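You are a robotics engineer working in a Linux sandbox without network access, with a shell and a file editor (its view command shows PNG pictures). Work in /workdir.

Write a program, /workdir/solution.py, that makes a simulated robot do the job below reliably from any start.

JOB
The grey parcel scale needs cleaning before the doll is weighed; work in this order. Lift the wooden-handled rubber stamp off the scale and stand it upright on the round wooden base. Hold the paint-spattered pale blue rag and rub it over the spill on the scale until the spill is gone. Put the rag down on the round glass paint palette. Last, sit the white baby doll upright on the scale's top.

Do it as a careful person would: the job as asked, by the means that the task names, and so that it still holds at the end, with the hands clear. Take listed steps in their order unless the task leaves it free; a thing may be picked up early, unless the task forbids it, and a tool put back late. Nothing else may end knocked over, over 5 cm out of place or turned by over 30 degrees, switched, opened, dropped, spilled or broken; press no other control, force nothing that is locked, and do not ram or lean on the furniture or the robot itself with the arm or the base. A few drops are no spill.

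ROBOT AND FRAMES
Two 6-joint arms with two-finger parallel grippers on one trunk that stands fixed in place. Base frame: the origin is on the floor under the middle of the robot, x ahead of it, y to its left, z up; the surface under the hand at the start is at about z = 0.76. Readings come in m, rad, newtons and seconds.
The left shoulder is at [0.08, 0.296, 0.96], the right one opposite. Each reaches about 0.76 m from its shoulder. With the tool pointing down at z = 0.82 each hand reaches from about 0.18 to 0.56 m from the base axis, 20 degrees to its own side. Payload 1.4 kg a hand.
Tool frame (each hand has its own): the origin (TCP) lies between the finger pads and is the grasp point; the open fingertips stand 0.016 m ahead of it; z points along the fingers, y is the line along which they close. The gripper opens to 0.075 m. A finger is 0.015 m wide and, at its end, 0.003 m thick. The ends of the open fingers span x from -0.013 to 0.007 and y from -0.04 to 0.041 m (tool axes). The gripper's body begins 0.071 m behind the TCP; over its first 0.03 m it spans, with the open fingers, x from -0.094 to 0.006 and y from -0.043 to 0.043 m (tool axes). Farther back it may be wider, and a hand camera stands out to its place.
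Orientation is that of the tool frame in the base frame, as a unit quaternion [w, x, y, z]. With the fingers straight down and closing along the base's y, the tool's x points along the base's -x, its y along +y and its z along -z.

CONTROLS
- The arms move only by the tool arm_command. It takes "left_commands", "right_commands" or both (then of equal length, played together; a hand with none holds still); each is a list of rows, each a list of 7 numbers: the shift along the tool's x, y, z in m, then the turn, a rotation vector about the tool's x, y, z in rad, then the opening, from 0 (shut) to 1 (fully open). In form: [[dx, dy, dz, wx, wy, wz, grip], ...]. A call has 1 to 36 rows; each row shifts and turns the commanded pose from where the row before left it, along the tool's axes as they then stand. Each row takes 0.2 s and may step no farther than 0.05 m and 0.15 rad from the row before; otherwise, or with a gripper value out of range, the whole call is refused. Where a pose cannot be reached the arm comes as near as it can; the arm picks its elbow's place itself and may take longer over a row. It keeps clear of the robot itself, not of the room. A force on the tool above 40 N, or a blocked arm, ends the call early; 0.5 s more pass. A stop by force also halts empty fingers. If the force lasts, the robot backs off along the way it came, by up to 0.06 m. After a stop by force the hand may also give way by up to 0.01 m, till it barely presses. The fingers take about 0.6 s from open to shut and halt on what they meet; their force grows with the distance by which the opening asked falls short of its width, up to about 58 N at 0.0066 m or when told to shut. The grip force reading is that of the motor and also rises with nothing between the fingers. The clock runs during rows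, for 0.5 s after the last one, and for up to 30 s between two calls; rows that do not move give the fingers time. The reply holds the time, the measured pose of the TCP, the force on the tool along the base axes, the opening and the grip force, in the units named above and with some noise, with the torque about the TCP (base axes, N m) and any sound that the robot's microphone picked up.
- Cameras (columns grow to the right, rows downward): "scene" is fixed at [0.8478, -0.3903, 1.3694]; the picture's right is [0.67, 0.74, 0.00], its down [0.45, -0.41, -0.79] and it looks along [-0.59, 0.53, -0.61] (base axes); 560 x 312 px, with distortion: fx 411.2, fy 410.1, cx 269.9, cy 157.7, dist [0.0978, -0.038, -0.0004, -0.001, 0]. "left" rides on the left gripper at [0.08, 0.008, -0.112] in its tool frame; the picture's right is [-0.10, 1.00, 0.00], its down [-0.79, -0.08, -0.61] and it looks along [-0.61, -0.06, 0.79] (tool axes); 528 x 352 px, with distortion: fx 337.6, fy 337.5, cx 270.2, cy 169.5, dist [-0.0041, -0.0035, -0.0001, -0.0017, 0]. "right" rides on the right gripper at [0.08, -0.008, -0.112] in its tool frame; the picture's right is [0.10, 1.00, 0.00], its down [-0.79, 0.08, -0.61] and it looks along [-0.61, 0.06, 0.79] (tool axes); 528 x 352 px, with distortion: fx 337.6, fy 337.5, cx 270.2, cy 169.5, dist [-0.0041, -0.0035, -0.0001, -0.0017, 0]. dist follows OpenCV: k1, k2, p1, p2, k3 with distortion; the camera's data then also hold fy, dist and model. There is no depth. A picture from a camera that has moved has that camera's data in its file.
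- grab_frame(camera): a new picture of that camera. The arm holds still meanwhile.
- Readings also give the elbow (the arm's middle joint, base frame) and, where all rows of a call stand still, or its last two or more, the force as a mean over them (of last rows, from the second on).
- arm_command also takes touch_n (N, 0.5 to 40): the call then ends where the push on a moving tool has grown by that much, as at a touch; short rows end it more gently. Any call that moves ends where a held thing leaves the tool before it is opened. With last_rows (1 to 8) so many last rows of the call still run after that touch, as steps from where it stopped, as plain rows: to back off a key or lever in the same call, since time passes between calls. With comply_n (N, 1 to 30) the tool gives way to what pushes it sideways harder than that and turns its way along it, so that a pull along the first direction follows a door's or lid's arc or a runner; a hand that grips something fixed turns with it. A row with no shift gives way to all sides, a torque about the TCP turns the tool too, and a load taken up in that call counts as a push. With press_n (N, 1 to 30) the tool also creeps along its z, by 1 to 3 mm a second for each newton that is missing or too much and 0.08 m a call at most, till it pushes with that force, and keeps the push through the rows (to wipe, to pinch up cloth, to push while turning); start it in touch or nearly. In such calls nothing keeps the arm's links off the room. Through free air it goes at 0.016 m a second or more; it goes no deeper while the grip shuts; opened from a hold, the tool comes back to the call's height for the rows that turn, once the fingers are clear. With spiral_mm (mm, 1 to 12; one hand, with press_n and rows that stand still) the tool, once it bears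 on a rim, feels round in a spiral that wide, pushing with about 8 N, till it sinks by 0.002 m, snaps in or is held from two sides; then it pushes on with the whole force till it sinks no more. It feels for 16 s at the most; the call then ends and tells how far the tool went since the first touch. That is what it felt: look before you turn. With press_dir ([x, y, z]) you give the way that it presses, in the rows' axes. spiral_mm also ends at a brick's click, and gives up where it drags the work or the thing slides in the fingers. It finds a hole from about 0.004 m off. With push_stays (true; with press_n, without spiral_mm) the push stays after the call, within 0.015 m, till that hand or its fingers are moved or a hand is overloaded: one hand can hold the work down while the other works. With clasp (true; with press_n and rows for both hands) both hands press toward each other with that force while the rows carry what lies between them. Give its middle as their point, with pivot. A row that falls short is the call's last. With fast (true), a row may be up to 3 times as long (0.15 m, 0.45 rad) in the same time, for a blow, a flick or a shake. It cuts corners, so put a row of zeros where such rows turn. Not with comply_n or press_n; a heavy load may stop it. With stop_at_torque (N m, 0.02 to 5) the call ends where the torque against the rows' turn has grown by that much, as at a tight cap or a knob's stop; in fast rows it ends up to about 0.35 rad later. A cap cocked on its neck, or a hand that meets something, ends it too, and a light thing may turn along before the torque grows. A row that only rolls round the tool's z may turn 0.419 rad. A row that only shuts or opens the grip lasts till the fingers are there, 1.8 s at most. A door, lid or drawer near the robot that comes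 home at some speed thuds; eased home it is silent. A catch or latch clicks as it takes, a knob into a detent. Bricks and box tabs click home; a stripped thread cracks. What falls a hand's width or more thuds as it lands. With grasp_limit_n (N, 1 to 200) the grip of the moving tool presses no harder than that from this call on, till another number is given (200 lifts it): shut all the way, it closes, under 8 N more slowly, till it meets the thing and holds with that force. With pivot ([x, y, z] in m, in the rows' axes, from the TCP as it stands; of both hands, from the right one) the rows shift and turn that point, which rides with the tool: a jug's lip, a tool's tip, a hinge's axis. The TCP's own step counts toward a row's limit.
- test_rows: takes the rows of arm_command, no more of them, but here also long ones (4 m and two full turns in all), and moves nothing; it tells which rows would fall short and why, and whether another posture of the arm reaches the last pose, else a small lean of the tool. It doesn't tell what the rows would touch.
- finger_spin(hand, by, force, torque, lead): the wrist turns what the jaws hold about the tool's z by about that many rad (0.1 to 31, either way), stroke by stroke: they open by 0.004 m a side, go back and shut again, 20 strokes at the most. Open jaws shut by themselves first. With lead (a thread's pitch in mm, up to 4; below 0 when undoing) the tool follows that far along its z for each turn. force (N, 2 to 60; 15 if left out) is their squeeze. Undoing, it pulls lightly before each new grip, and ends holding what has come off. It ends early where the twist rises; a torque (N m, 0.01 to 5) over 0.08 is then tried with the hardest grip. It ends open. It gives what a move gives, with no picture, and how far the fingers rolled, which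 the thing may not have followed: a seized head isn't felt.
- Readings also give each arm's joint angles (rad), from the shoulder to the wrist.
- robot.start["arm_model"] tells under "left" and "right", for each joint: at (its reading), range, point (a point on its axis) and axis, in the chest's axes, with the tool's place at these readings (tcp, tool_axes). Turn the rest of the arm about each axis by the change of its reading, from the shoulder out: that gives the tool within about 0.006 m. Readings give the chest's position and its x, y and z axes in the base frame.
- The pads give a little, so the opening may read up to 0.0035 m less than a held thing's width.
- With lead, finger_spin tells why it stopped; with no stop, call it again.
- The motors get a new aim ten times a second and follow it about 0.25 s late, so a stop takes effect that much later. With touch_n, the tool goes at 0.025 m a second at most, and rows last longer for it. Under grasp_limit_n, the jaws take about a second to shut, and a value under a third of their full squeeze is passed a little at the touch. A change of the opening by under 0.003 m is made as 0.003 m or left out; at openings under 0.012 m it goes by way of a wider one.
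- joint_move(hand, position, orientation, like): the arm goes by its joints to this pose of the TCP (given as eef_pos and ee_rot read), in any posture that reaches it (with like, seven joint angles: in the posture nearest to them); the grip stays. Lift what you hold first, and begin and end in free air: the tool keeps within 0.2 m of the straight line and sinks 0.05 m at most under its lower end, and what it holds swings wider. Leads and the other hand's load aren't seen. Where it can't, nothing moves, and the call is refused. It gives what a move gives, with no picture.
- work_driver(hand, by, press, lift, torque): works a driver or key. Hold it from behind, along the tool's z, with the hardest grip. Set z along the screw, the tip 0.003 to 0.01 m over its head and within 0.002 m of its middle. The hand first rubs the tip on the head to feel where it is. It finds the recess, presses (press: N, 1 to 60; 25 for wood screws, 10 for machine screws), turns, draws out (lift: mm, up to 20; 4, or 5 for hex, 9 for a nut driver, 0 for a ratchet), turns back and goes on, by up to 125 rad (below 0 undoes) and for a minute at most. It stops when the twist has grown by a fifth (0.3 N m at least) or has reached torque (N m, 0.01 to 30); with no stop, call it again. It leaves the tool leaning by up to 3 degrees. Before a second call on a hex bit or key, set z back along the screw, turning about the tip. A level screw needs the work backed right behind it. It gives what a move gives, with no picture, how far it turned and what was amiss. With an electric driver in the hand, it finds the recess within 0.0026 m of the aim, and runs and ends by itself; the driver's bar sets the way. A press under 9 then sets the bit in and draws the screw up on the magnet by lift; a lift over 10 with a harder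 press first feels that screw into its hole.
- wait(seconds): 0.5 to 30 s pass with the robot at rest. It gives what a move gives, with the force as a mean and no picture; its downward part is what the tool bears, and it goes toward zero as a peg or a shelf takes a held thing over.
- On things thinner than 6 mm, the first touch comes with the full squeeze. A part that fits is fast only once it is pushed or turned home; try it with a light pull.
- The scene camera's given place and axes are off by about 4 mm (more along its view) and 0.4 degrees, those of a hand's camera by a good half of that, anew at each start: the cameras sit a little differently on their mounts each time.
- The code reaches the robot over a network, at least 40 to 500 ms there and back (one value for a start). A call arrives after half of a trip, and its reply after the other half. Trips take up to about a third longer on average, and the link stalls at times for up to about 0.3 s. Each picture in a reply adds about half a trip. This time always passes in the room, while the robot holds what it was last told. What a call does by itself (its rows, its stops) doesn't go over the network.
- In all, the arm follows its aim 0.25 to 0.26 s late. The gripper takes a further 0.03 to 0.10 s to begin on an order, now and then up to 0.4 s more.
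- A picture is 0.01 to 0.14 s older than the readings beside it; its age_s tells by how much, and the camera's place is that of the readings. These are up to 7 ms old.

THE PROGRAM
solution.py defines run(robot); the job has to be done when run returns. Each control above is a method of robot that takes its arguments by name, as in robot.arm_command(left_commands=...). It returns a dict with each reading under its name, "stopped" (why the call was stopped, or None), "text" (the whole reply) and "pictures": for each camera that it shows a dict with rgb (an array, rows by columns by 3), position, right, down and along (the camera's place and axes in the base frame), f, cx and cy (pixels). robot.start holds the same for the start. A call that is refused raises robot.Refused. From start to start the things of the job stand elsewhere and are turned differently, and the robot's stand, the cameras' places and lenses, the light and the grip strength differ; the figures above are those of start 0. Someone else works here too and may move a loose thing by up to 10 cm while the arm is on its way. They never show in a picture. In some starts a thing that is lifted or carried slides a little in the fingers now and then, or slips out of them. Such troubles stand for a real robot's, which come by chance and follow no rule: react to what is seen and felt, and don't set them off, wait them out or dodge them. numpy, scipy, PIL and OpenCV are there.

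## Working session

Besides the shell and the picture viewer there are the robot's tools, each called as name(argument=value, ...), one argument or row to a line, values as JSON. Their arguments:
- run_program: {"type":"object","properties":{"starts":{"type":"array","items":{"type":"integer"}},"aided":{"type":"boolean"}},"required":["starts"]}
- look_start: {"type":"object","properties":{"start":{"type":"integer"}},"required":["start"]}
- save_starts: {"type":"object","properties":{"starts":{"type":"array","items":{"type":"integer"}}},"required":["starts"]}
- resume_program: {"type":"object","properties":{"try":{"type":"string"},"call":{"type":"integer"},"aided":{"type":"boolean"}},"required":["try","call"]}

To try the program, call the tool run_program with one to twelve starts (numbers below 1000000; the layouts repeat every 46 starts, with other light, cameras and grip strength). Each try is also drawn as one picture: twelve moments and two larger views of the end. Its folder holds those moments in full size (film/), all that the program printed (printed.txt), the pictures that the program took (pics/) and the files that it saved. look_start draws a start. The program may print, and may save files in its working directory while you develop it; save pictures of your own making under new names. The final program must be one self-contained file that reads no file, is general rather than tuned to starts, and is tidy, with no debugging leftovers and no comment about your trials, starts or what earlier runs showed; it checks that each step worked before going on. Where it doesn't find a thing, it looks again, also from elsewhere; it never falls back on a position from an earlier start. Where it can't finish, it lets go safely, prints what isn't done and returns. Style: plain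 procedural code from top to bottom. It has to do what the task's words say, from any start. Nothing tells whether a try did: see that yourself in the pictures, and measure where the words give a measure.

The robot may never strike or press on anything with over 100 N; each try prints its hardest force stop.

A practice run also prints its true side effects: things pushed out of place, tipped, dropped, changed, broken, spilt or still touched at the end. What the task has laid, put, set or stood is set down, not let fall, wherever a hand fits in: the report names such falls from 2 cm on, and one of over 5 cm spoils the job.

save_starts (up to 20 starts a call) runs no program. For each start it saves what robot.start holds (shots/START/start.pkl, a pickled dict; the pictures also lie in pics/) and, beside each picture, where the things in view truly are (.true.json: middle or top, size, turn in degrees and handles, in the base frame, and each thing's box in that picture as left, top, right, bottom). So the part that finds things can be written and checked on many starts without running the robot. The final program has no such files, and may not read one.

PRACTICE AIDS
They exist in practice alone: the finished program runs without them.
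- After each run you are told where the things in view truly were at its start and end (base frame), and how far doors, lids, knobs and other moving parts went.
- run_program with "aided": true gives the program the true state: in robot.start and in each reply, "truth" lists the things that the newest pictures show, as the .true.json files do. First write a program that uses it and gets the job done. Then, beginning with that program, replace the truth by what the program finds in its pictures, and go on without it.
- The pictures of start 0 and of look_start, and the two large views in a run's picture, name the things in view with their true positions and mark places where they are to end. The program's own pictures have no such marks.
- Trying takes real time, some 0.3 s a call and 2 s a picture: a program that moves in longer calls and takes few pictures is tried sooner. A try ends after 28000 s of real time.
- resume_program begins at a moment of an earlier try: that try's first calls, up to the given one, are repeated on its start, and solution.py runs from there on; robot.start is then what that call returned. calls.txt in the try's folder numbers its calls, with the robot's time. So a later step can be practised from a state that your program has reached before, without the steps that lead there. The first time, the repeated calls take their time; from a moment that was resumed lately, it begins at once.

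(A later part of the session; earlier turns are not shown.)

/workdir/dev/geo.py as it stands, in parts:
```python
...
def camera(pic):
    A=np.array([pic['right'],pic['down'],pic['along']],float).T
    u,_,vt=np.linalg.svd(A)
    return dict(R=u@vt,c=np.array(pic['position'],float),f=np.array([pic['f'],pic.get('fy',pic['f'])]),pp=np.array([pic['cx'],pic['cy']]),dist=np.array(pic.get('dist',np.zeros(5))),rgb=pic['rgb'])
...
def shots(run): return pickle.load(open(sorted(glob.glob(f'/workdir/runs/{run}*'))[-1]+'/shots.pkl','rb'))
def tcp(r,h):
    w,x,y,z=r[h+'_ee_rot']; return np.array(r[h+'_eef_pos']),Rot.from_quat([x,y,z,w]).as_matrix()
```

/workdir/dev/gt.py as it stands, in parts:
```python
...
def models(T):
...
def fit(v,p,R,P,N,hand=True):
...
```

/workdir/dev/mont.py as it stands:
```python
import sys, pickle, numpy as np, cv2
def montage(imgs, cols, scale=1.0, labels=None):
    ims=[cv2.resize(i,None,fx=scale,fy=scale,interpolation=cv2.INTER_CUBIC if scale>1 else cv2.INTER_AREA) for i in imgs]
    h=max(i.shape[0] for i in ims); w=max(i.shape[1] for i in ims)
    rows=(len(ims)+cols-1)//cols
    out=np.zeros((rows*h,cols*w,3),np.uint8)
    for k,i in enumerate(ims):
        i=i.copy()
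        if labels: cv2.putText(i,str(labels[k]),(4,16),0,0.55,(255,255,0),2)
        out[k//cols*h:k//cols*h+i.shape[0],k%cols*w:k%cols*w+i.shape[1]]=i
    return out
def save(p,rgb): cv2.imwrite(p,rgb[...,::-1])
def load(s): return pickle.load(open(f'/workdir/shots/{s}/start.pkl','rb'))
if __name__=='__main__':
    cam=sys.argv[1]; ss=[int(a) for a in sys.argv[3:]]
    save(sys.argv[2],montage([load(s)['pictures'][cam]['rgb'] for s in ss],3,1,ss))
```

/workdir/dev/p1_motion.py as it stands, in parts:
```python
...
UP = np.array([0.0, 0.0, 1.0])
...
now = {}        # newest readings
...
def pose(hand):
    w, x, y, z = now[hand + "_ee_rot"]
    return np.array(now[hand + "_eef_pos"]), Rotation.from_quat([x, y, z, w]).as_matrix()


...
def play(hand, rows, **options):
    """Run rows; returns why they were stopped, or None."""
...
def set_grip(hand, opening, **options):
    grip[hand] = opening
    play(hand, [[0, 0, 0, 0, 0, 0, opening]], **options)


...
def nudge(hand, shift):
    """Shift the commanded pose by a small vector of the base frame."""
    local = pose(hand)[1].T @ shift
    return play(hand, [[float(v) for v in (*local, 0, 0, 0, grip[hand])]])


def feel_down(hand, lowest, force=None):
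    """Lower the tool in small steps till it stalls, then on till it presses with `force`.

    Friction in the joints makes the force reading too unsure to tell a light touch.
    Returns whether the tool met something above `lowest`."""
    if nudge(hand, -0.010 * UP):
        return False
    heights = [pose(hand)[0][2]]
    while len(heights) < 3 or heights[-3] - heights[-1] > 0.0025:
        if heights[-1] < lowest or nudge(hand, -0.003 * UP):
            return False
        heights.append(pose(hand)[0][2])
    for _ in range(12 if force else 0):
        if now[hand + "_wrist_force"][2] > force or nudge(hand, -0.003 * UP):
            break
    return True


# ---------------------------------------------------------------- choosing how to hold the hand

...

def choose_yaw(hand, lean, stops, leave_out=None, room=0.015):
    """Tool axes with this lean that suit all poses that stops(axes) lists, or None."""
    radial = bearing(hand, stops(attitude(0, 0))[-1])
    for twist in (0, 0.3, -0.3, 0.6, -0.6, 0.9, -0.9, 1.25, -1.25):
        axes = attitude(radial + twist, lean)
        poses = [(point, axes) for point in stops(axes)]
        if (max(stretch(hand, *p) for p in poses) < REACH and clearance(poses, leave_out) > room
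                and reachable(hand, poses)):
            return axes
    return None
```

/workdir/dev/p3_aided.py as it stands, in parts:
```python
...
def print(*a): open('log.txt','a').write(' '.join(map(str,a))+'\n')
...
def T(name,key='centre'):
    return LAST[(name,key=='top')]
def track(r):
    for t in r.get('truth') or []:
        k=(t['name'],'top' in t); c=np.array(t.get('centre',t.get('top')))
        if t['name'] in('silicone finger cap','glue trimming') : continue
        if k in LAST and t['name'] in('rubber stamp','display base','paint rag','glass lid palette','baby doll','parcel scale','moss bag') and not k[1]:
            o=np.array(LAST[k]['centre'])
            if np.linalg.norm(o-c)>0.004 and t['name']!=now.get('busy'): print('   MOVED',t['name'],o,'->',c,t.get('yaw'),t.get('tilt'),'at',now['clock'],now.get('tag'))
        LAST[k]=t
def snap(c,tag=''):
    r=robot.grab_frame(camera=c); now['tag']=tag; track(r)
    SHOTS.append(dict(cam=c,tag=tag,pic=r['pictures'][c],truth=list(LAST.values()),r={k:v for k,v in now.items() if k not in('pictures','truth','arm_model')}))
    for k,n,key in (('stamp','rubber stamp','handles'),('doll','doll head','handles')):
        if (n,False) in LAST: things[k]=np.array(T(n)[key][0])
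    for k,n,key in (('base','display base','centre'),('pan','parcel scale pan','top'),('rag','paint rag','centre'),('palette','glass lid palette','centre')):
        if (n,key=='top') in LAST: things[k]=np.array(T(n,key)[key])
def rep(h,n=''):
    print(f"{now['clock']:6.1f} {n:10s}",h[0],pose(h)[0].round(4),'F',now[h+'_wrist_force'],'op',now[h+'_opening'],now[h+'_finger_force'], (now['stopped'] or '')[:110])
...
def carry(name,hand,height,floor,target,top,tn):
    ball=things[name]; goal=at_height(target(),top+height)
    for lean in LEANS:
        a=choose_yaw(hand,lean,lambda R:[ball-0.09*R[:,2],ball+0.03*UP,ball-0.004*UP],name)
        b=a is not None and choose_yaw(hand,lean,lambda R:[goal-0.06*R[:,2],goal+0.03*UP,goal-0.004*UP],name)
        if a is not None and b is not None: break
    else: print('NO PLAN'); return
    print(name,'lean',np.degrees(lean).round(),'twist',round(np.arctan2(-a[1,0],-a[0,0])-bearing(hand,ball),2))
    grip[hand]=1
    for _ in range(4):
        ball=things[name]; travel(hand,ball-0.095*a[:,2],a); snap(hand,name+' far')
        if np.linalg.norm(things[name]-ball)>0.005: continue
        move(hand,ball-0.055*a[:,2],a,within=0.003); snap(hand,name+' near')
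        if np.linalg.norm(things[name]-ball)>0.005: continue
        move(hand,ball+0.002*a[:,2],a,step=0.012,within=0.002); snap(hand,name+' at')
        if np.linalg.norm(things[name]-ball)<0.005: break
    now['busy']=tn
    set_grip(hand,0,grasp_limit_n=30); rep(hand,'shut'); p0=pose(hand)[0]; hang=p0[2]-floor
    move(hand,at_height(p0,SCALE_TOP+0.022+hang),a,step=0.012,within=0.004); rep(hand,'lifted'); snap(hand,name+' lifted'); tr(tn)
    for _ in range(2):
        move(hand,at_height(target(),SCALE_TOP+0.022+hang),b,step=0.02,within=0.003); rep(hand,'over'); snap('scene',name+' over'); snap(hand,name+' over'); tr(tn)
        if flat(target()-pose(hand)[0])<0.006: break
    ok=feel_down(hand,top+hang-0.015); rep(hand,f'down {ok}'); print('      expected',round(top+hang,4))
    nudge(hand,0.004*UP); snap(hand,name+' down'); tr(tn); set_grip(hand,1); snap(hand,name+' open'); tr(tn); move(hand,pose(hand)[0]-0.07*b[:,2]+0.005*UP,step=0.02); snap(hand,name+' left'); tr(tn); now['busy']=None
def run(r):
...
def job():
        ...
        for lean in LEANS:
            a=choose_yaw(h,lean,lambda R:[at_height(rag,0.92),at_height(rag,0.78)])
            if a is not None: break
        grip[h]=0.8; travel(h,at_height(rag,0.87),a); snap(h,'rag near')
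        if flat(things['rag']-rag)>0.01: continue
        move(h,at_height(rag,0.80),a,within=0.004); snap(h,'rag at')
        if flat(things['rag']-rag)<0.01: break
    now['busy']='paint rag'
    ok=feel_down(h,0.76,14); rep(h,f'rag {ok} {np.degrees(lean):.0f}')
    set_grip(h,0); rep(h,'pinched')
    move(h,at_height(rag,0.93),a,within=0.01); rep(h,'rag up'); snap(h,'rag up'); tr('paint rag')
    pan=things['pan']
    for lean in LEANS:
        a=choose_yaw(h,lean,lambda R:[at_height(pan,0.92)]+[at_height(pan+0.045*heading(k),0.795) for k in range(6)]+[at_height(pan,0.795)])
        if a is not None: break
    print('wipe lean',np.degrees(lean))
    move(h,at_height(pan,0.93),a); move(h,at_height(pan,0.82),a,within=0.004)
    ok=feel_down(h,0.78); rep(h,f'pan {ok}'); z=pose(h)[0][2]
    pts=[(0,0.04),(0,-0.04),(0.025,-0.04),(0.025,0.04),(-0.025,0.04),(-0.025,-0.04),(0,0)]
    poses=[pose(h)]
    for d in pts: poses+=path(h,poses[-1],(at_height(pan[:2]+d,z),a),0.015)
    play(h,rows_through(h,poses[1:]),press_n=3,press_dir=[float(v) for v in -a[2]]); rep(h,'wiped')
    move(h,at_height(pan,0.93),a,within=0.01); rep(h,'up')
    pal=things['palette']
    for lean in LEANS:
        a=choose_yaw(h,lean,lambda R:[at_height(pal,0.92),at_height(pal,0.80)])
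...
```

run_program(
  starts=[0,2,5,9,11,15],
  aided=true,
)

```text
start 0: the program ran to its end; ended at 155 s after 147 calls; force stops 0; side effects: none; picture: runs/008_start0/film.png
truly, at the start (base frame, m): rubber stamp middle [0.349, 0.114, 0.817], turned -11.0 degrees; display base top [0.501, -0.034, 0.771], turned 106.0 degrees; paint rag middle [0.253, 0.358, 0.761], its own corners [[0.143, 0.451, 0.761], [0.158, 0.254, 0.761], [0.356, 0.268, 0.761], [0.341, 0.465, 0.761]], 100% lying open; glass lid palette middle [0.493, 0.36, 0.768], turned -159.0 degrees; baby doll middle [0.23, -0.223, 0.795], turned -106.0 degrees; parcel scale pan top [0.298, 0.12, 0.778], turned -90.0 degrees; doll head middle [0.232, -0.224, 0.86], turned to -0.0 degrees (shut 0.0, open 90.0); parcel scale tare button middle [0.194, 0.065, 0.779], slid to -0.0 (shut 0.0, open 0.002); doll left arm middle [0.257, -0.195, 0.805], turned to -0.0 degrees (shut 0.0, open 60.0); parcel scale middle [0.28, 0.12, 0.769], turned -90.0 degrees; doll left leg middle [0.267, -0.207, 0.771], turned to 0.0 degrees (shut 0.0, open 80.0); doll right arm middle [0.238, -0.261, 0.805], turned to -0.0 degrees (shut 0.0, open 60.0); doll right leg middle [0.253, -0.256, 0.771], turned to 0.0 degrees (shut 0.0, open 80.0); display base middle [0.501, -0.034, 0.766], turned 106.0 degrees; moss bag middle [0.529, 0.09, 0.77]; silicone finger cap middle [0.448, 0.508, 0.767], turned 161.0 degrees
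truly, at the end (base frame, m): rubber stamp middle [0.494, -0.029, 0.811], turned -36.0 degrees; display base top [0.501, -0.034, 0.771], turned 106.0 degrees; paint rag middle [0.501, 0.374, 0.785], its own corners [[0.508, 0.351, 0.778], [0.505, 0.302, 0.773], [0.524, 0.37, 0.775], [0.546, 0.443, 0.764]], 27% lying open; glass lid palette middle [0.493, 0.36, 0.768], turned -159.0 degrees; baby doll middle [0.303, 0.113, 0.813], turned -87.0 degrees; silicone finger cap middle [0.448, 0.508, 0.767], turned 161.0 degrees; doll left arm middle [0.319, 0.148, 0.823], turned to -0.0 degrees (shut 0.0, open 60.0); doll head middle [0.305, 0.113, 0.878], turned to -0.0 degrees (shut 0.0, open 90.0); silicone finger cap middle [0.5, 0.523, 0.767], turned -137.0 degrees; doll left leg middle [0.333, 0.14, 0.789], turned to 0.0 degrees (shut 0.0, open 80.0); parcel scale middle [0.28, 0.12, 0.769], turned -90.0 degrees; silicone finger cap middle [0.53, 0.601, 0.767], turned -161.0 degrees; doll right arm middle [0.323, 0.079, 0.823], turned to -0.0 degrees (shut 0.0, open 60.0); doll right leg middle [0.335, 0.089, 0.789], turned to 0.0 degrees (shut 0.0, open 80.0); parcel scale tare button middle [0.194, 0.065, 0.779], slid to -0.0 (shut 0.0, open 0.002); glue gun trigger middle [0.563, 0.65, 0.777], turned to -0.0 degrees (shut 0.0, open 17.0)
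truly, parts that move: doll head turns from 0 (shut) to 90 (open) degrees: -0 at the start, -0 to -0 on the way, -0 at the end; parcel scale tare button slides from 0 (shut) to 2 (open) mm: -0 at the start, -0 to -0 on the way, -0 at the end; doll left arm turns from 0 (shut) to 60 (open) degrees: -0 at the start, -0 to -0 on the way, -0 at the end; doll left leg turns from 0 (shut) to 80 (open) degrees: 0 at the start, 0 to 0 on the way, 0 at the end; doll right arm turns from 0 (shut) to 60 (open) degrees: -0 at the start, -0 to -0 on the way, -0 at the end; doll right leg turns from 0 (shut) to 80 (open) degrees: 0 at the start, 0 to 0 on the way, 0 at the end; glue gun trigger turns from 0 (shut) to 17 (open) degrees: -0 at the start, -0 to -0 on the way, -0 at the end

start 2: the program ran to its end; ended at 158 s after 155 calls; force stops 0; side effects: none; picture: runs/008_start2/film.png
truly, at the start (base frame, m): rubber stamp middle [0.433, 0.107, 0.817], turned -140.0 degrees; display base top [0.647, -0.09, 0.771], turned -123.0 degrees; paint rag middle [0.353, 0.358, 0.761], its own corners [[0.243, 0.451, 0.761], [0.258, 0.254, 0.761], [0.456, 0.268, 0.761], [0.441, 0.465, 0.761]], 100% lying open; glass lid palette middle [0.585, 0.366, 0.768], turned 14.0 degrees; baby doll middle [0.287, -0.089, 0.795], turned 123.0 degrees; parcel scale pan top [0.398, 0.12, 0.778], turned -90.0 degrees; doll head middle [0.285, -0.09, 0.86], turned to -0.0 degrees (shut 0.0, open 90.0); doll right arm middle [0.253, -0.07, 0.805], turned to -0.0 degrees (shut 0.0, open 60.0); doll left arm middle [0.29, -0.128, 0.805], turned to -0.0 degrees (shut 0.0, open 60.0); doll right leg middle [0.247, -0.085, 0.771], turned to -0.0 degrees (shut 0.0, open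 80.0); doll left leg middle [0.275, -0.127, 0.771], turned to -0.0 degrees (shut 0.0, open 80.0); parcel scale tare button middle [0.294, 0.065, 0.779], slid to -0.0 (shut 0.0, open 0.002); parcel scale middle [0.38, 0.12, 0.769], turned -90.0 degrees; silicone finger cap middle [0.548, 0.507, 0.767], turned 161.0 degrees; silicone finger cap middle [0.6, 0.523, 0.767], turned -137.0 degrees; display base middle [0.647, -0.09, 0.766], turned -123.0 degrees
truly, at the end (base frame, m): rubber stamp middle [0.652, -0.09, 0.811], turned -167.0 degrees; display base top [0.647, -0.09, 0.771], turned -123.0 degrees; paint rag middle [0.604, 0.391, 0.788], its own corners [[0.577, 0.39, 0.776], [0.578, 0.373, 0.776], [0.655, 0.409, 0.769], [0.605, 0.431, 0.771]], 24% lying open; glass lid palette middle [0.585, 0.366, 0.768], turned 14.0 degrees; baby doll middle [0.399, 0.119, 0.813], turned 131.0 degrees; parcel scale pan top [0.398, 0.12, 0.778], turned -90.0 degrees; doll head middle [0.398, 0.118, 0.878], turned to 0.0 degrees (shut 0.0, open 90.0); silicone finger cap middle [0.548, 0.507, 0.767], turned 161.0 degrees; doll right leg middle [0.359, 0.118, 0.789], turned to 0.0 degrees (shut 0.0, open 80.0); parcel scale middle [0.38, 0.12, 0.769], turned -90.0 degrees; doll left arm middle [0.408, 0.081, 0.823], turned to -0.0 degrees (shut 0.0, open 60.0); parcel scale tare button middle [0.294, 0.065, 0.779], slid to -0.0 (shut 0.0, open 0.002); silicone finger cap middle [0.6, 0.523, 0.767], turned -137.0 degrees; doll left leg middle [0.393, 0.079, 0.789], turned to 0.0 degrees (shut 0.0, open 80.0)
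truly, parts that move: doll head turns from 0 (shut) to 90 (open) degrees: -0 at the start, -0 to -0 on the way, 0 at the end; doll right arm turns from 0 (shut) to 60 (open) degrees: -0 at the start, -0 to -0 on the way, -0 at the end; doll left arm turns from 0 (shut) to 60 (open) degrees: -0 at the start, -0 to -0 on the way, -0 at the end; doll right leg turns from 0 (shut) to 80 (open) degrees: -0 at the start, -0 to -0 on the way, 0 at the end; doll left leg turns from 0 (shut) to 80 (open) degrees: -0 at the start, -0 to -0 on the way, 0 at the end; parcel scale tare button slides from 0 (shut) to 2 (open) mm: -0 at the start, -0 to -0 on the way, -0 at the end; glue gun trigger turns from 0 (shut) to 17 (open) degrees: -0 at the start, -0 to -0 on the way, -0 at the end; glue gun stand turns from 70 (shut) to 0 (open) degrees: 0 at the start, 0 to 0 on the way, 0 at the end

start 5: the program ran to its end; ended at 176 s after 152 calls; force stops 0; side effects: none; picture: runs/008_start5/film.png
truly, at the start (base frame, m): rubber stamp middle [0.39, 0.117, 0.817], turned 79.0 degrees; display base top [0.568, -0.029, 0.771], turned -72.0 degrees; paint rag middle [0.303, 0.358, 0.761], its own corners [[0.193, 0.451, 0.761], [0.208, 0.254, 0.761], [0.406, 0.268, 0.761], [0.391, 0.465, 0.761]], 100% lying open; glass lid palette middle [0.527, 0.359, 0.768], turned -85.0 degrees; baby doll middle [0.365, -0.024, 0.795], turned -172.0 degrees; parcel scale pan top [0.348, 0.12, 0.778], turned -90.0 degrees; doll head middle [0.365, -0.026, 0.86], turned to -0.0 degrees (shut 0.0, open 90.0); doll right arm middle [0.333, -0.047, 0.805], turned to -0.0 degrees (shut 0.0, open 60.0); parcel scale tare button middle [0.244, 0.065, 0.779], slid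 to -0.0 (shut 0.0, open 0.002); doll left arm middle [0.402, -0.037, 0.805], turned to -0.0 degrees (shut 0.0, open 60.0); doll right leg middle [0.344, -0.059, 0.771], turned to -0.0 degrees (shut 0.0, open 80.0); parcel scale middle [0.33, 0.12, 0.769], turned -90.0 degrees; doll left leg middle [0.395, -0.051, 0.771], turned to -0.0 degrees (shut 0.0, open 80.0); display base middle [0.568, -0.029, 0.766], turned -72.0 degrees; moss bag middle [0.579, 0.09, 0.77]; silicone finger cap middle [0.498, 0.507, 0.767], turned 161.0 degrees
truly, at the end (base frame, m): rubber stamp middle [0.568, -0.024, 0.811], turned 75.0 degrees; display base top [0.568, -0.029, 0.771], turned -72.0 degrees; paint rag middle [0.528, 0.376, 0.787], its own corners [[0.493, 0.378, 0.775], [0.476, 0.353, 0.773], [0.586, 0.374, 0.772], [0.54, 0.393, 0.775]], 23% lying open; glass lid palette middle [0.527, 0.359, 0.768], turned -85.0 degrees; baby doll middle [0.354, 0.128, 0.813], turned -159.0 degrees; doll head middle [0.354, 0.126, 0.878], turned to 0.8 degrees (shut 0.0, open 90.0); silicone finger cap middle [0.498, 0.507, 0.767], turned 161.0 degrees; doll right arm middle [0.328, 0.099, 0.823], turned to -0.0 degrees (shut 0.0, open 60.0); doll left arm middle [0.393, 0.123, 0.823], turned to -0.0 degrees (shut 0.0, open 60.0); silicone finger cap middle [0.55, 0.523, 0.767], turned -137.0 degrees; parcel scale middle [0.33, 0.12, 0.769], turned -90.0 degrees; doll right leg middle [0.341, 0.09, 0.789], turned to 0.0 degrees (shut 0.0, open 80.0); doll left leg middle [0.389, 0.108, 0.789], turned to 0.0 degrees (shut 0.0, open 80.0); parcel scale tare button middle [0.244, 0.065, 0.779], slid to -0.0 (shut 0.0, open 0.002); silicone finger cap middle [0.58, 0.601, 0.767], turned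 -161.0 degrees
truly, parts that move: doll head turns from 0 (shut) to 90 (open) degrees: -0 at the start, -0 to 0.8 on the way, 0.8 at the end; doll right arm turns from 0 (shut) to 60 (open) degrees: -0 at the start, -0 to -0 on the way, -0 at the end; parcel scale tare button slides from 0 (shut) to 2 (open) mm: -0 at the start, -0 to -0 on the way, -0 at the end; doll left arm turns from 0 (shut) to 60 (open) degrees: -0 at the start, -0 to -0 on the way, -0 at the end; doll right leg turns from 0 (shut) to 80 (open) degrees: -0 at the start, -0 to -0 on the way, 0 at the end; doll left leg turns from 0 (shut) to 80 (open) degrees: -0 at the start, -0 to -0 on the way, 0 at the end; glue gun trigger turns from 0 (shut) to 17 (open) degrees: -0 at the start, -0 to -0 on the way, -0 at the end

start 9: the program ran to its end; ended at 164 s after 157 calls; force stops 0; side effects: none; picture: runs/008_start9/film.png
truly, at the start (base frame, m): rubber stamp middle [0.504, 0.086, 0.817], turned -64.0 degrees; display base top [0.644, -0.08, 0.771], turned -72.0 degrees; paint rag middle [0.403, 0.308, 0.761], its own corners [[0.293, 0.401, 0.761], [0.308, 0.204, 0.761], [0.506, 0.218, 0.761], [0.491, 0.415, 0.761]], 100% lying open; glass lid palette middle [0.653, 0.289, 0.768], turned 15.0 degrees; baby doll middle [0.304, -0.191, 0.795], turned 98.0 degrees; parcel scale pan top [0.448, 0.07, 0.778], turned -90.0 degrees; doll head middle [0.302, -0.191, 0.86], turned to -0.0 degrees (shut 0.0, open 90.0); doll right arm middle [0.281, -0.159, 0.805], turned to -0.0 degrees (shut 0.0, open 60.0); doll left arm middle [0.29, -0.228, 0.805], turned to -0.0 degrees (shut 0.0, open 60.0); doll right leg middle [0.27, -0.17, 0.771], turned to 0.0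 degrees (shut 0.0, open 80.0); parcel scale tare button middle [0.344, 0.015, 0.779], slid to -0.0 (shut 0.0, open 0.002); doll left leg middle [0.277, -0.22, 0.771], turned to 0.0 degrees (shut 0.0, open 80.0); parcel scale middle [0.43, 0.07, 0.769], turned -90.0 degrees; display base middle [0.644, -0.08, 0.766], turned -72.0 degrees; silicone finger cap middle [0.598, 0.457, 0.767], turned 161.0 degrees; moss bag middle [0.679, 0.04, 0.77]
truly, at the end (base frame, m): rubber stamp middle [0.646, -0.082, 0.811], turned -84.0 degrees; display base top [0.644, -0.08, 0.771], turned -72.0 degrees; paint rag middle [0.674, 0.297, 0.79], its own corners [[0.644, 0.296, 0.778], [0.629, 0.284, 0.776], [0.73, 0.283, 0.769], [0.714, 0.312, 0.772]], 21% lying open; glass lid palette middle [0.653, 0.289, 0.768], turned 15.0 degrees; baby doll middle [0.454, 0.069, 0.813], turned 117.0 degrees; parcel scale pan top [0.448, 0.07, 0.778], turned -90.0 degrees; silicone finger cap middle [0.598, 0.457, 0.767], turned 161.0 degrees; doll head middle [0.452, 0.068, 0.878], turned to 0.0 degrees (shut 0.0, open 90.0)
truly, parts that move: doll head turns from 0 (shut) to 90 (open) degrees: -0 at the start, -0 to -0 on the way, 0 at the end; doll right arm turns from 0 (shut) to 60 (open) degrees: -0 at the start, -0 to -0 on the way, -0 at the end; doll left arm turns from 0 (shut) to 60 (open) degrees: -0 at the start, -0 to -0 on the way, -0 at the end; doll right leg turns from 0 (shut) to 80 (open) degrees: 0 at the start, 0 to 0 on the way, 0 at the end; parcel scale tare button slides from 0 (shut) to 2 (open) mm: -0 at the start, -0 to -0 on the way, -0 at the end; doll left leg turns from 0 (shut) to 80 (open) degrees: 0 at the start, 0 to 0 on the way, -0 at the end

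start 11: the program ran to its end; ended at 189 s after 139 calls; force stops 0; side effects: none; picture: runs/008_start11/film.png
truly, at the start (base frame, m): rubber stamp middle [0.342, 0.062, 0.817], turned 57.0 degrees; display base top [0.498, -0.195, 0.771], turned -130.0 degrees; paint rag middle [0.253, 0.308, 0.761], its own corners [[0.143, 0.401, 0.761], [0.158, 0.204, 0.761], [0.356, 0.218, 0.761], [0.341, 0.415, 0.761]], 100% lying open; glass lid palette middle [0.515, 0.254, 0.768], turned 176.0 degrees; baby doll middle [0.269, -0.201, 0.795], turned 130.0 degrees; parcel scale pan top [0.298, 0.07, 0.778], turned -90.0 degrees; doll head middle [0.267, -0.202, 0.86], turned to 0.0 degrees (shut 0.0, open 90.0); parcel scale middle [0.28, 0.07, 0.769], turned -90.0 degrees; doll right arm middle [0.233, -0.186, 0.805], turned to -0.0 degrees (shut 0.0, open 60.0); doll left arm middle [0.277, -0.239, 0.805], turned to -0.0 degrees (shut 0.0, open 60.0); doll right leg middle [0.229, -0.201, 0.771], turned to 0.0 degrees (shut 0.0, open 80.0); doll left leg middle [0.262, -0.241, 0.771], turned to 0.0 degrees (shut 0.0, open 80.0); moss bag middle [0.529, 0.04, 0.77]; display base middle [0.498, -0.195, 0.766], turned -130.0 degrees; silicone finger cap middle [0.448, 0.457, 0.767], turned 161.0 degrees; silicone finger cap middle [0.5, 0.473, 0.767], turned -137.0 degrees
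truly, at the end (base frame, m): rubber stamp middle [0.5, -0.179, 0.811], turned 16.0 degrees; display base top [0.498, -0.195, 0.771], turned -130.0 degrees; paint rag middle [0.511, 0.26, 0.785], its own corners [[0.506, 0.241, 0.777], [0.52, 0.186, 0.771], [0.544, 0.274, 0.775], [0.532, 0.321, 0.771]], 25% lying open; glass lid palette middle [0.515, 0.254, 0.768], turned 176.0 degrees; baby doll middle [0.303, 0.098, 0.813], turned -127.0 degrees; parcel scale pan top [0.298, 0.07, 0.778], turned -90.0 degrees; silicone finger cap middle [0.448, 0.457, 0.767], turned 161.0 degrees; silicone finger cap middle [0.5, 0.473, 0.767], turned -137.0 degrees; doll head middle [0.305, 0.097, 0.878], turned to -0.0 degrees (shut 0.0, open 90.0); doll right arm middle [0.297, 0.06, 0.823], turned to -0.0 degrees (shut 0.0, open 60.0); parcel scale middle [0.28, 0.07, 0.769], turned -90.0 degrees; doll right leg middle [0.313, 0.059, 0.789], turned to 0.0 degrees (shut 0.0, open 80.0); hot glue gun middle [0.579, 0.592, 0.777], turned -30.0 degrees; display base middle [0.498, -0.195, 0.766], turned -130.0 degrees; yarn end middle [0.612, 0.49, 0.761], its own corners [[0.602, 0.508, 0.761], [0.616, 0.469, 0.761], [0.62, 0.47, 0.761], [0.613, 0.497, 0.761]], 100% lying open
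truly, parts that move: doll head turns from 0 (shut) to 90 (open) degrees: 0 at the start, 0 to 0 on the way, -0 at the end; doll right arm turns from 0 (shut) to 60 (open) degrees: -0 at the start, -0 to -0 on the way, -0 at the end; doll left arm turns from 0 (shut) to 60 (open) degrees: -0 at the start, -0 to -0 on the way, -0 at the end; doll right leg turns from 0 (shut) to 80 (open) degrees: 0 at the start, 0 to 0 on the way, 0 at the end; doll left leg turns from 0 (shut) to 80 (open) degrees: 0 at the start, 0 to 0 on the way, 0 at the end; glue gun trigger turns from 0 (shut) to 17 (open) degrees: -0 at the start, -0 to -0 on the way, -0 at the end; parcel scale tare button slides from 0 (shut) to 2 (open) mm: -0 at the start, -0 to -0 on the way, -0 at the end

start 15: the program ran to its end; ended at 166 s after 155 calls; force stops 0; side effects: none; picture: runs/008_start15/film.png
truly, at the start (base frame, m): rubber stamp middle [0.398, 0.17, 0.817], turned -90.0 degrees; display base top [0.499, -0.031, 0.771], turned -10.0 degrees; paint rag middle [0.303, 0.408, 0.761], its own corners [[0.193, 0.501, 0.761], [0.208, 0.304, 0.761], [0.406, 0.318, 0.761], [0.391, 0.515, 0.761]], 100% lying open; glass lid palette middle [0.537, 0.373, 0.768], turned 84.0 degrees; baby doll middle [0.309, -0.028, 0.795], turned -147.0 degrees; parcel scale pan top [0.348, 0.17, 0.778], turned -90.0 degrees; doll head middle [0.31, -0.03, 0.86], turned to -0.0 degrees (shut 0.0, open 90.0); doll right arm middle [0.29, -0.062, 0.805], turned to -0.0 degrees (shut 0.0, open 60.0); doll left arm middle [0.348, -0.024, 0.805], turned to -0.0 degrees (shut 0.0, open 60.0); parcel scale tare button middle [0.244, 0.115, 0.779], slid to -0.0 (shut 0.0, open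 0.002); doll right leg middle [0.305, -0.068, 0.771], turned to -0.0 degrees (shut 0.0, open 80.0); doll left leg middle [0.347, -0.04, 0.771], turned to -0.0 degrees (shut 0.0, open 80.0); parcel scale middle [0.33, 0.17, 0.769], turned -90.0 degrees; display base middle [0.499, -0.031, 0.766], turned -10.0 degrees; silicone finger cap middle [0.498, 0.557, 0.767], turned 161.0 degrees; silicone finger cap middle [0.55, 0.573, 0.767], turned -137.0 degrees
truly, at the end (base frame, m): rubber stamp middle [0.488, 0.004, 0.811], turned -107.0 degrees; display base top [0.499, -0.031, 0.771], turned -10.0 degrees; paint rag middle [0.542, 0.377, 0.787], its own corners [[0.509, 0.378, 0.776], [0.495, 0.355, 0.775], [0.578, 0.394, 0.774], [0.585, 0.405, 0.774]], 25% lying open; glass lid palette middle [0.537, 0.373, 0.768], turned 84.0 degrees; baby doll middle [0.355, 0.183, 0.813], turned -136.0 degrees; doll head middle [0.356, 0.182, 0.878], turned to 1.4 degrees (shut 0.0, open 90.0); doll left arm middle [0.392, 0.194, 0.823], turned to -0.0 degrees (shut 0.0, open 60.0); doll right arm middle [0.342, 0.146, 0.823], turned to -0.0 degrees (shut 0.0, open 60.0); parcel scale middle [0.33, 0.17, 0.769], turned -90.0 degrees; doll left leg middle [0.394, 0.178, 0.789], turned to 0.0 degrees (shut 0.0, open 80.0); doll right leg middle [0.358, 0.143, 0.789], turned to 0.0 degrees (shut 0.0, open 80.0); silicone finger cap middle [0.498, 0.557, 0.767], turned 161.0 degrees; silicone finger cap middle [0.55, 0.573, 0.767], turned -137.0 degrees
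truly, parts that move: doll head turns from 0 (shut) to 90 (open) degrees: -0 at the start, -0 to 1.4 on the way, 1.4 at the end; doll right arm turns from 0 (shut) to 60 (open) degrees: -0 at the start, -0 to -0 on the way, -0 at the end; doll left arm turns from 0 (shut) to 60 (open) degrees: -0 at the start, -0 to -0 on the way, -0 at the end; parcel scale tare button slides from 0 (shut) to 2 (open) mm: -0 at the start, -0 to -0 on the way, -0 at the end; doll right leg turns from 0 (shut) to 80 (open) degrees: -0 at the start, -0 to -0 on the way, 0 at the end; doll left leg turns from 0 (shut) to 80 (open) degrees: -0 at the start, -0 to -0 on the way, 0 at the end; glue gun trigger turns from 0 (shut) to 17 (open) degrees: -0 at the start, -0 to -0 on the way, -0 at the end
```

```bash
cd /workdir; for s in 11 15; do echo "--- $s"; cut -c1-140 runs/008_start$s/log.txt | grep -v expected; done; grep -h -E "MOVED|stopped|lean" runs/008_start{0,2,5,9}/log.txt | cut -c1-150
```

```text
--- 11
stamp lean 8.0 twist 0.0
  43.6 shut       r [0.3432 0.063  0.8358] F [-2.1, -2.7, 1.0] op 0.0296 28.3 
  48.1 lifted     r [0.3423 0.0627 0.8603] F [0.7, 0.1, -0.6] op 0.0296 27.7 
       rubber stamp [0.325, 0.075, 0.841] 57.0 tilt 0 [0.802, 0.881]
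  53.6 over       r [ 0.4985 -0.1944  0.8573] F [3.3, 0.9, -0.9] op 0.0296 27.9 
       rubber stamp [0.488, -0.189, 0.842] 18.0 tilt 0 [0.803, 0.881]
  58.7 down True  r [ 0.5002 -0.1945  0.8489] F [1.4, 0.9, 2.0] op 0.0296 27.8 
       rubber stamp [0.49, -0.19, 0.834] 18.0 tilt 1 [0.795, 0.874]
       rubber stamp [0.5, -0.179, 0.811] 16.0 tilt 0 [0.772, 0.85]
       rubber stamp [0.5, -0.179, 0.811] 16.0 tilt 0 [0.772, 0.85]
  90.0 rag True 0 l [0.2531 0.3094 0.7762] F [-2.5, 0.3, 16.8] op 0.0597 0.1 
  91.9 pinched    l [0.2523 0.3053 0.7754] F [0.0, -1.9, 15.2] op 0.0023 56.3 
  94.9 rag up     l [0.2543 0.3086 0.932 ] F [-1.7, -0.5, -1.8] op 0.0023 56.5 
       paint rag [0.26, 0.312, 0.868] None tilt None None
wipe lean 0.0
 106.7 pan True   l [0.2982 0.0701 0.8018] F [1.1, -2.0, 3.6] op 0.002 56.2 
 113.7 wiped      l [0.2898 0.0653 0.7967] F [2.5, -6.2, 5.3] op 0.002 56.3 
 116.6 up         l [0.3    0.0714 0.9324] F [-3.1, 3.1, -3.7] op 0.002 56.1 
 120.8 over pal 0 l [0.5158 0.2494 0.9254] F [-3.5, -0.8, -1.3] op 0.0023 55.4 
       paint rag [0.517, 0.256, 0.858] None tilt None None
 135.8 pal down   l [0.5147 0.2549 0.8072] F [4.0, 0.3, 0.9] op 0.0023 56.0 
      rag-pal [-0.004  0.006  0.017] corner r [0.059 0.075 0.069 0.068]
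doll lean 0.0 twist 0.0
 160.9 shut       r [ 0.2661 -0.2022  0.8557] F [0.6, 1.6, 1.2] op 0.0538 27.0 
 163.6 lifted     r [ 0.2657 -0.2022  0.8956] F [-2.7, -2.9, -2.9] op 0.0538 26.6 
       baby doll [0.268, -0.197, 0.837] 130.0 tilt 7 [0.797, 0.877]
 170.4 over       r [0.2987 0.0695 0.8942] F [0.3, 0.7, -0.1] op 0.0538 27.1 
       baby doll [0.292, 0.096, 0.834] -126.0 tilt 14 [0.79, 0.879]
 177.7 down True  r [0.299  0.0699 0.8747] F [0.9, 1.8, 3.8] op 0.0538 26.7 
       baby doll [0.293, 0.096, 0.815] -126.0 tilt 14 [0.77, 0.86]
       baby doll [0.297, 0.096, 0.815] -127.0 tilt 7 [0.774, 0.855]
       baby doll [0.303, 0.098, 0.813] -127.0 tilt 0 [0.778, 0.849]
--- 15
stamp lean 34.0 twist 0.0
  40.8 shut       r [0.3981 0.1686 0.8318] F [-3.5, -5.1, -0.4] op 0.0274 27.2 
  44.5 lifted     r [0.3985 0.169  0.8578] F [-4.7, -6.2, -0.9] op 0.0274 27.7 
       rubber stamp [0.382, 0.178, 0.843] -82.0 tilt 1 [0.804, 0.883]
  48.4 over       r [ 0.4987 -0.0307  0.8526] F [5.3, 3.9, -0.3] op 0.0274 26.9 
       rubber stamp [0.484, -0.026, 0.843] -105.0 tilt 1 [0.803, 0.882]
  51.1 down True  r [ 0.5016 -0.0288  0.8503] F [-0.5, -0.4, 2.0] op 0.0274 27.3 
       rubber stamp [0.486, -0.024, 0.841] -105.0 tilt 2 [0.8, 0.881]
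       rubber stamp [0.488, 0.004, 0.811] -107.0 tilt 0 [0.772, 0.85]
       rubber stamp [0.488, 0.004, 0.811] -107.0 tilt 0 [0.772, 0.85]
  76.7 rag True 0 l [0.301  0.409  0.7748] F [-2.6, -1.1, 15.8] op 0.0598 0.1 
  82.3 pinched    l [0.3008 0.4089 0.7749] F [-2.1, -0.6, 14.5] op 0.0029 9.6 
  85.1 rag up     l [0.3034 0.4078 0.928 ] F [4.5, 2.0, 0.0] op 0.0024 7.0 
       paint rag [0.307, 0.402, 0.872] None tilt None None
wipe lean 0.0
  96.6 pan True   l [0.3498 0.1704 0.7981] F [1.5, -0.8, 8.4] op 0.0024 7.4 
 103.4 wiped      l [0.3376 0.1658 0.795 ] F [-5.8, -0.4, 5.7] op 0.0024 7.4 
 106.0 up         l [0.3475 0.1716 0.9287] F [0.1, 0.9, -3.2] op 0.0024 7.9 
 108.9 over pal 16 l [0.5407 0.3712 0.9329] F [-5.0, -1.7, -1.1] op 0.0024 7.3 
       paint rag [0.549, 0.373, 0.871] None tilt None None
 123.0 pal down   l [0.5361 0.3748 0.8088] F [4.6, 0.7, 1.3] op 0.0024 7.3 
      rag-pal [0.005 0.004 0.019] corner r [0.078 0.075 0.055 0.056]
doll lean 28.0 twist -0.0
 142.6 shut       r [ 0.3065 -0.032   0.8533] F [-0.1, -0.7, 0.9] op 0.0543 26.7 
 145.8 lifted     r [ 0.3076 -0.0309  0.8946] F [0.9, 0.2, -2.8] op 0.0543 26.4 
       baby doll [0.306, -0.023, 0.838] -147.0 tilt 10 [0.796, 0.88]
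 151.3 over       r [0.3479 0.1697 0.8895] F [0.8, 0.2, -0.4] op 0.0543 27.0 
       baby doll [0.345, 0.181, 0.829] -135.0 tilt 10 [0.787, 0.87]
 155.6 down True  r [0.3481 0.1722 0.8752] F [3.4, 6.4, 3.3] op 0.0543 26.8 
       baby doll [0.345, 0.184, 0.815] -135.0 tilt 10 [0.773, 0.857]
       baby doll [0.349, 0.183, 0.814] -136.0 tilt 5 [0.775, 0.853]
       baby doll [0.355, 0.183, 0.813] -136.0 tilt 0 [0.778, 0.849]
stamp lean 16.0 twist 0.0
wipe lean 0.0
doll lean 16.0 twist 0.3
stamp lean 40.0 twist -0.0
wipe lean 0.0
doll lean 28.0 twist 0.0
stamp lean 34.0 twist -0.3
wipe lean 28.0
doll lean 22.0 twist 0.0
stamp lean 46.0 twist -0.0
wipe lean 0.0
doll lean 28.0 twist -0.0
```

```bash
cd /workdir/dev; python3 -c "
from geo import *
ims=[];lab=[]
for r in ('008_start11','008_start9'):
    S=shots(r)
    for i,s in enumerate(S):
        if i<8 or s['tag'] in('spill','rag','wiped','rag down') and s['cam']!='scene':
            im=s['pic']['rgb']; ims.append(np.clip(im*max(1,200/np.percentile(im,97)),0,255).astype(np.uint8)); lab.append(f\"{i} {s['cam']} {s['tag']}\")
save('m1.png',montage(ims,4,0.7,lab))"
```

```text
(no output)
```

View /workdir/dev/m1.png

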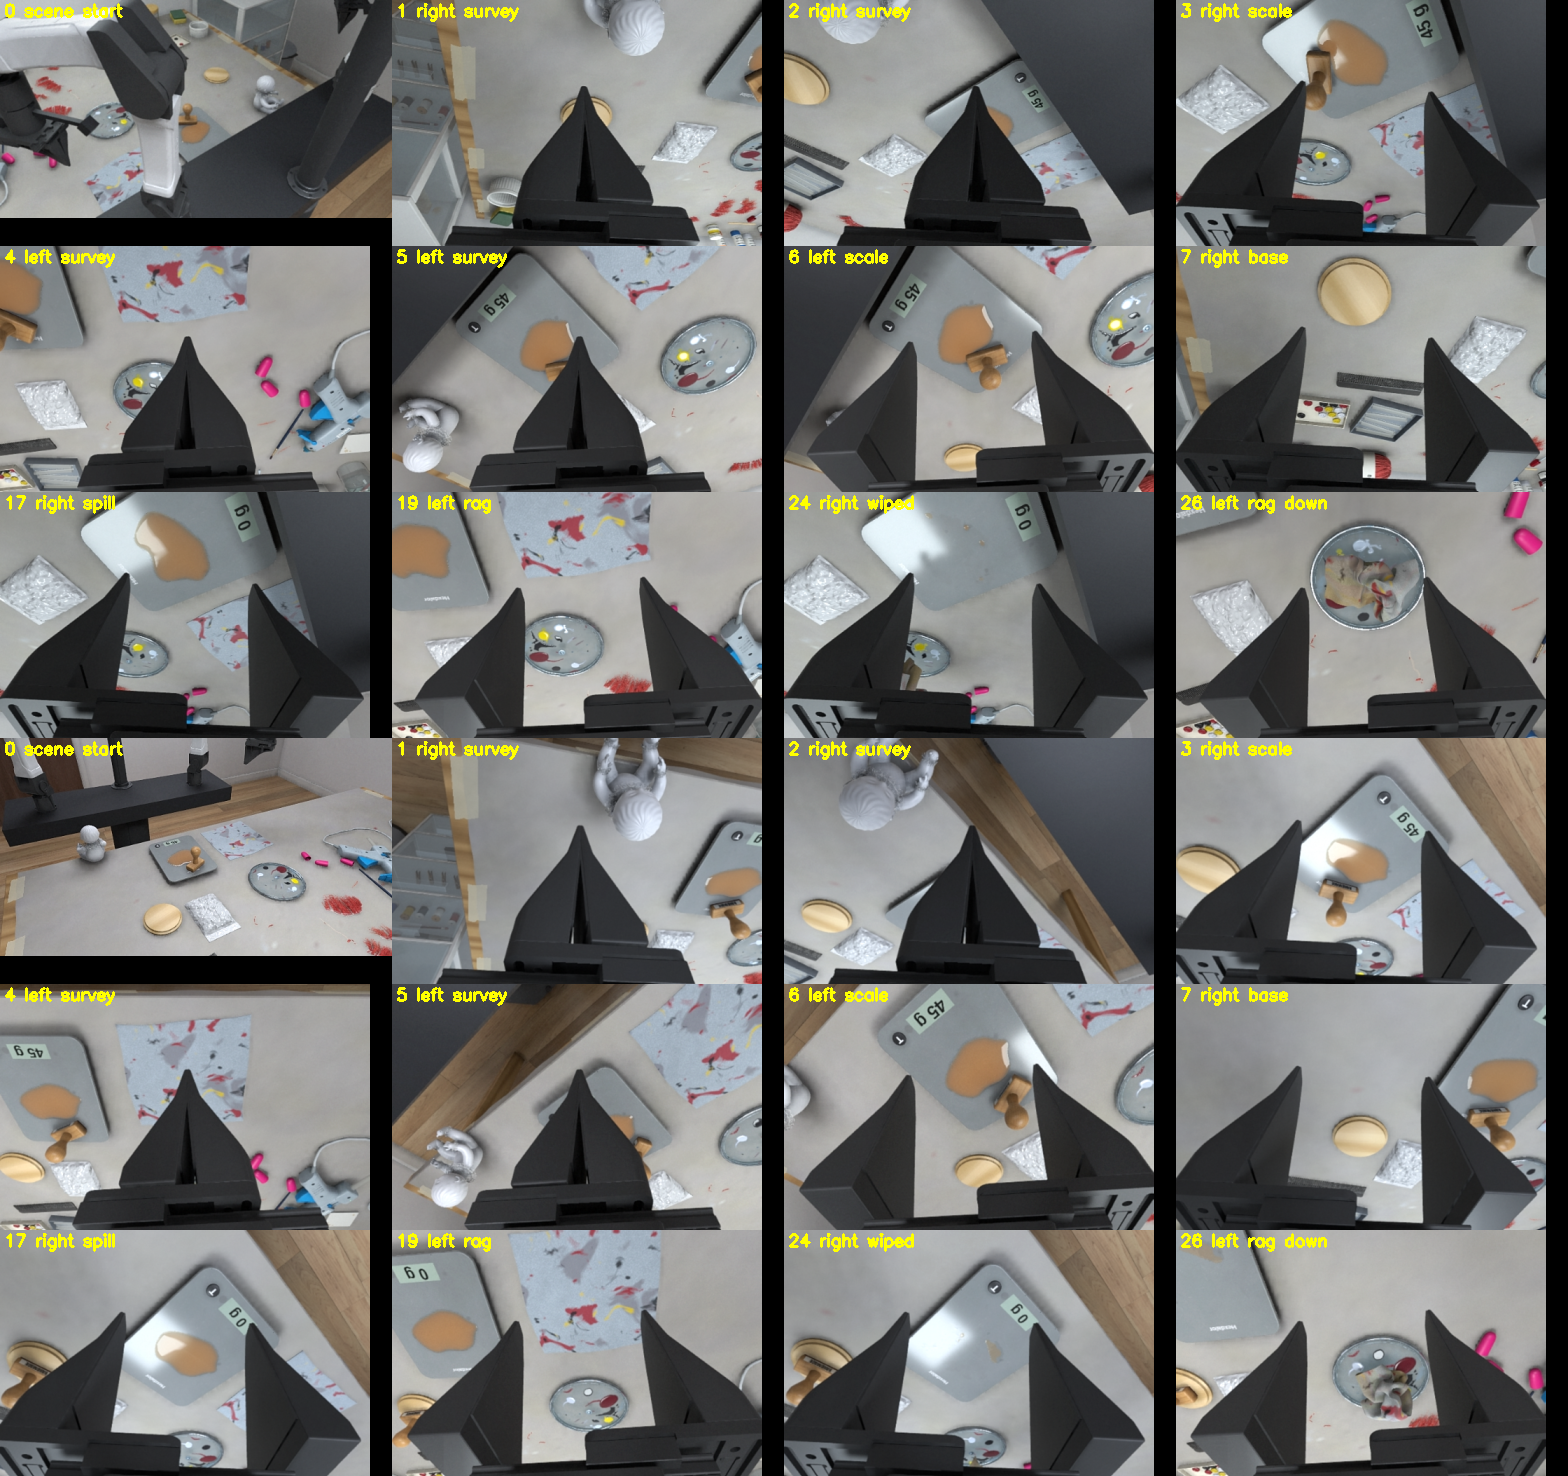

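```bash
cd /workdir/dev; python3 -c "
from gt import *
for r in (2,5,9,11,15):
    S=shots(f'008_start{r}'); P,N=models(S[7]['truth'])
    for h in ('right','left'):
      o=[]
      for i,s in enumerate(S):
        if s['cam']==h and s['tag'] in('survey','scale','spill','rag'):
            v=camera(s['pic']); p,R=tcp(s['r'],h); x,n,e,uv=fit(v,p,R,P,N)
            if n>55 and e<0.7: o.append(str(np.degrees(x[:3]).round(1).tolist())+str((R.T@x[3:]*1e3).round().astype(int).tolist()))
      print(r,h[0],' '.join(o).replace(', ',' '))
"
```

```text
2 r [0.1 2.3 4.5][-1 0 -12] [0.1 2.6 4.2][-1 1 -11]
2 l [1.6 -2.2 1.2][1 0 1] [1.4 -1.2 1.5][-1 0 -2] [1.2 -2.2 1.6][2 -1 0] [1.6 -3.0 1.3][6 0 1]
5 r [-0.9 -2.9 2.2][-4 17 -10] [-0.7 -3.0 2.1][-4 18 -9]
5 l [1.2 0.1 2.0][5 0 -7] [-0.1 4.7 2.2][-12 -2 -17] [1.8 -1.2 2.1][11 1 -4]
9 r [-0.8 2.7 2.1][0 -1 0] [-0.7 2.8 2.3][1 -2 0]
9 l [1.0 1.2 0.4][2 -2 0] [-0.1 1.1 0.7][3 1 1] [0.6 0.8 0.6][2 -1 0]
11 r [-1.0 -6.9 1.2][-9 17 4] [-0.5 -6.7 1.0][-11 20 4]
11 l [-2.7 -0.6 1.1][17 -1 -6] [-3.3 1.2 1.8][5 6 -1] [-3.2 1.8 1.9][4 9 -1] [-2.4 0.8 1.5][9 1 -5]
15 r [2.0 -5.8 -3.5][-13 18 0] [2.2 -5.9 -2.6][-15 22 2]
15 l [0.2 2.4 -2.6][2 1 3] [-3.4 6.6 -2.7][-12 -2 -3] [-0.5 4.1 -1.9][-3 7 0] [0.2 2.2 -3.0][5 -5 3]
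```

```bash
cd /workdir/dev; python3 - <<'E'
s=open('p1_motion.py').read()
a=s.index('def feel_down'); b=s.index('# ---------------------------------------------------------------- choosing')
s=s[:a]+'''def feel_down(hand, lowest, force=6.0):
    """Lower the tool in small steps till it stands still and presses with `force`.

    Friction in the joints shows both as force and as short stalls, so both signs are needed.
    Returns whether the tool met something above `lowest`."""
    if nudge(hand, -0.012 * UP):
        return False
    heights = [pose(hand)[0][2]]
    patience = int(force / 1.2)
    while heights[-1] > lowest and not nudge(hand, -0.003 * UP):
        heights.append(pose(hand)[0][2])
        print('        step',heights[-1],now[hand + "_wrist_force"][2])
        stalled = np.sum(np.array(heights) < heights[-1] + 0.0025) - 1
        push = now[hand + "_wrist_force"][2]
        if stalled >= patience or (stalled >= 2 and push > force) or push > force + 8:
            return True
    return False


'''+s[b:]
s=s.replace('''def choose_yaw(hand, lean, stops, leave_out=None, room=0.015):''','''def choose_yaw(hand, lean, stops, leave_out=None, room=0.015):''').replace("(0, 0.3, -0.3, 0.6, -0.6, 0.9, -0.9, 1.25, -1.25)","(0, 0.3, -0.3, 0.6, -0.6)")
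open('p1_motion.py','w').write(s)
s=open('p3_aided.py').read()
s=s.replace("set_grip(h,0); rep(h,'pinched')","set_grip(h,0); rep(h,'pinched')\n    if now['left_finger_force']<30:\n        print('WEAK',now['text'].split('chest position')[0][-200:],now['text'].split('chest axes')[1]); nudge(h,0.03*UP); rep(h,'weak1'); set_grip(h,0); rep(h,'weak2'); set_grip(h,0,grasp_limit_n=200); rep(h,'weak3')")
s=s.replace("nudge(hand,0.004*UP)","nudge(hand,0.007*UP)").replace("top+hang-0.015","top+hang-0.02")
s=s.replace("ok=feel_down(h,0.78)","ok=feel_down(h,0.77,4)").replace("feel_down(h,0.76,14)","feel_down(h,0.75,14)")
s=s.replace("LAST[k]=t\n","LAST[k]=t\n_play=play\ndef play(hand,rows,**o):\n    st=_play(hand,rows,**o)\n    if st: print('   STOP',now['clock'],st)\n    return st\n")
open('p3_aided.py','w').write(s)
E
cat p1_motion.py p3_aided.py > ../solution.py
```

```text
(no output)
```

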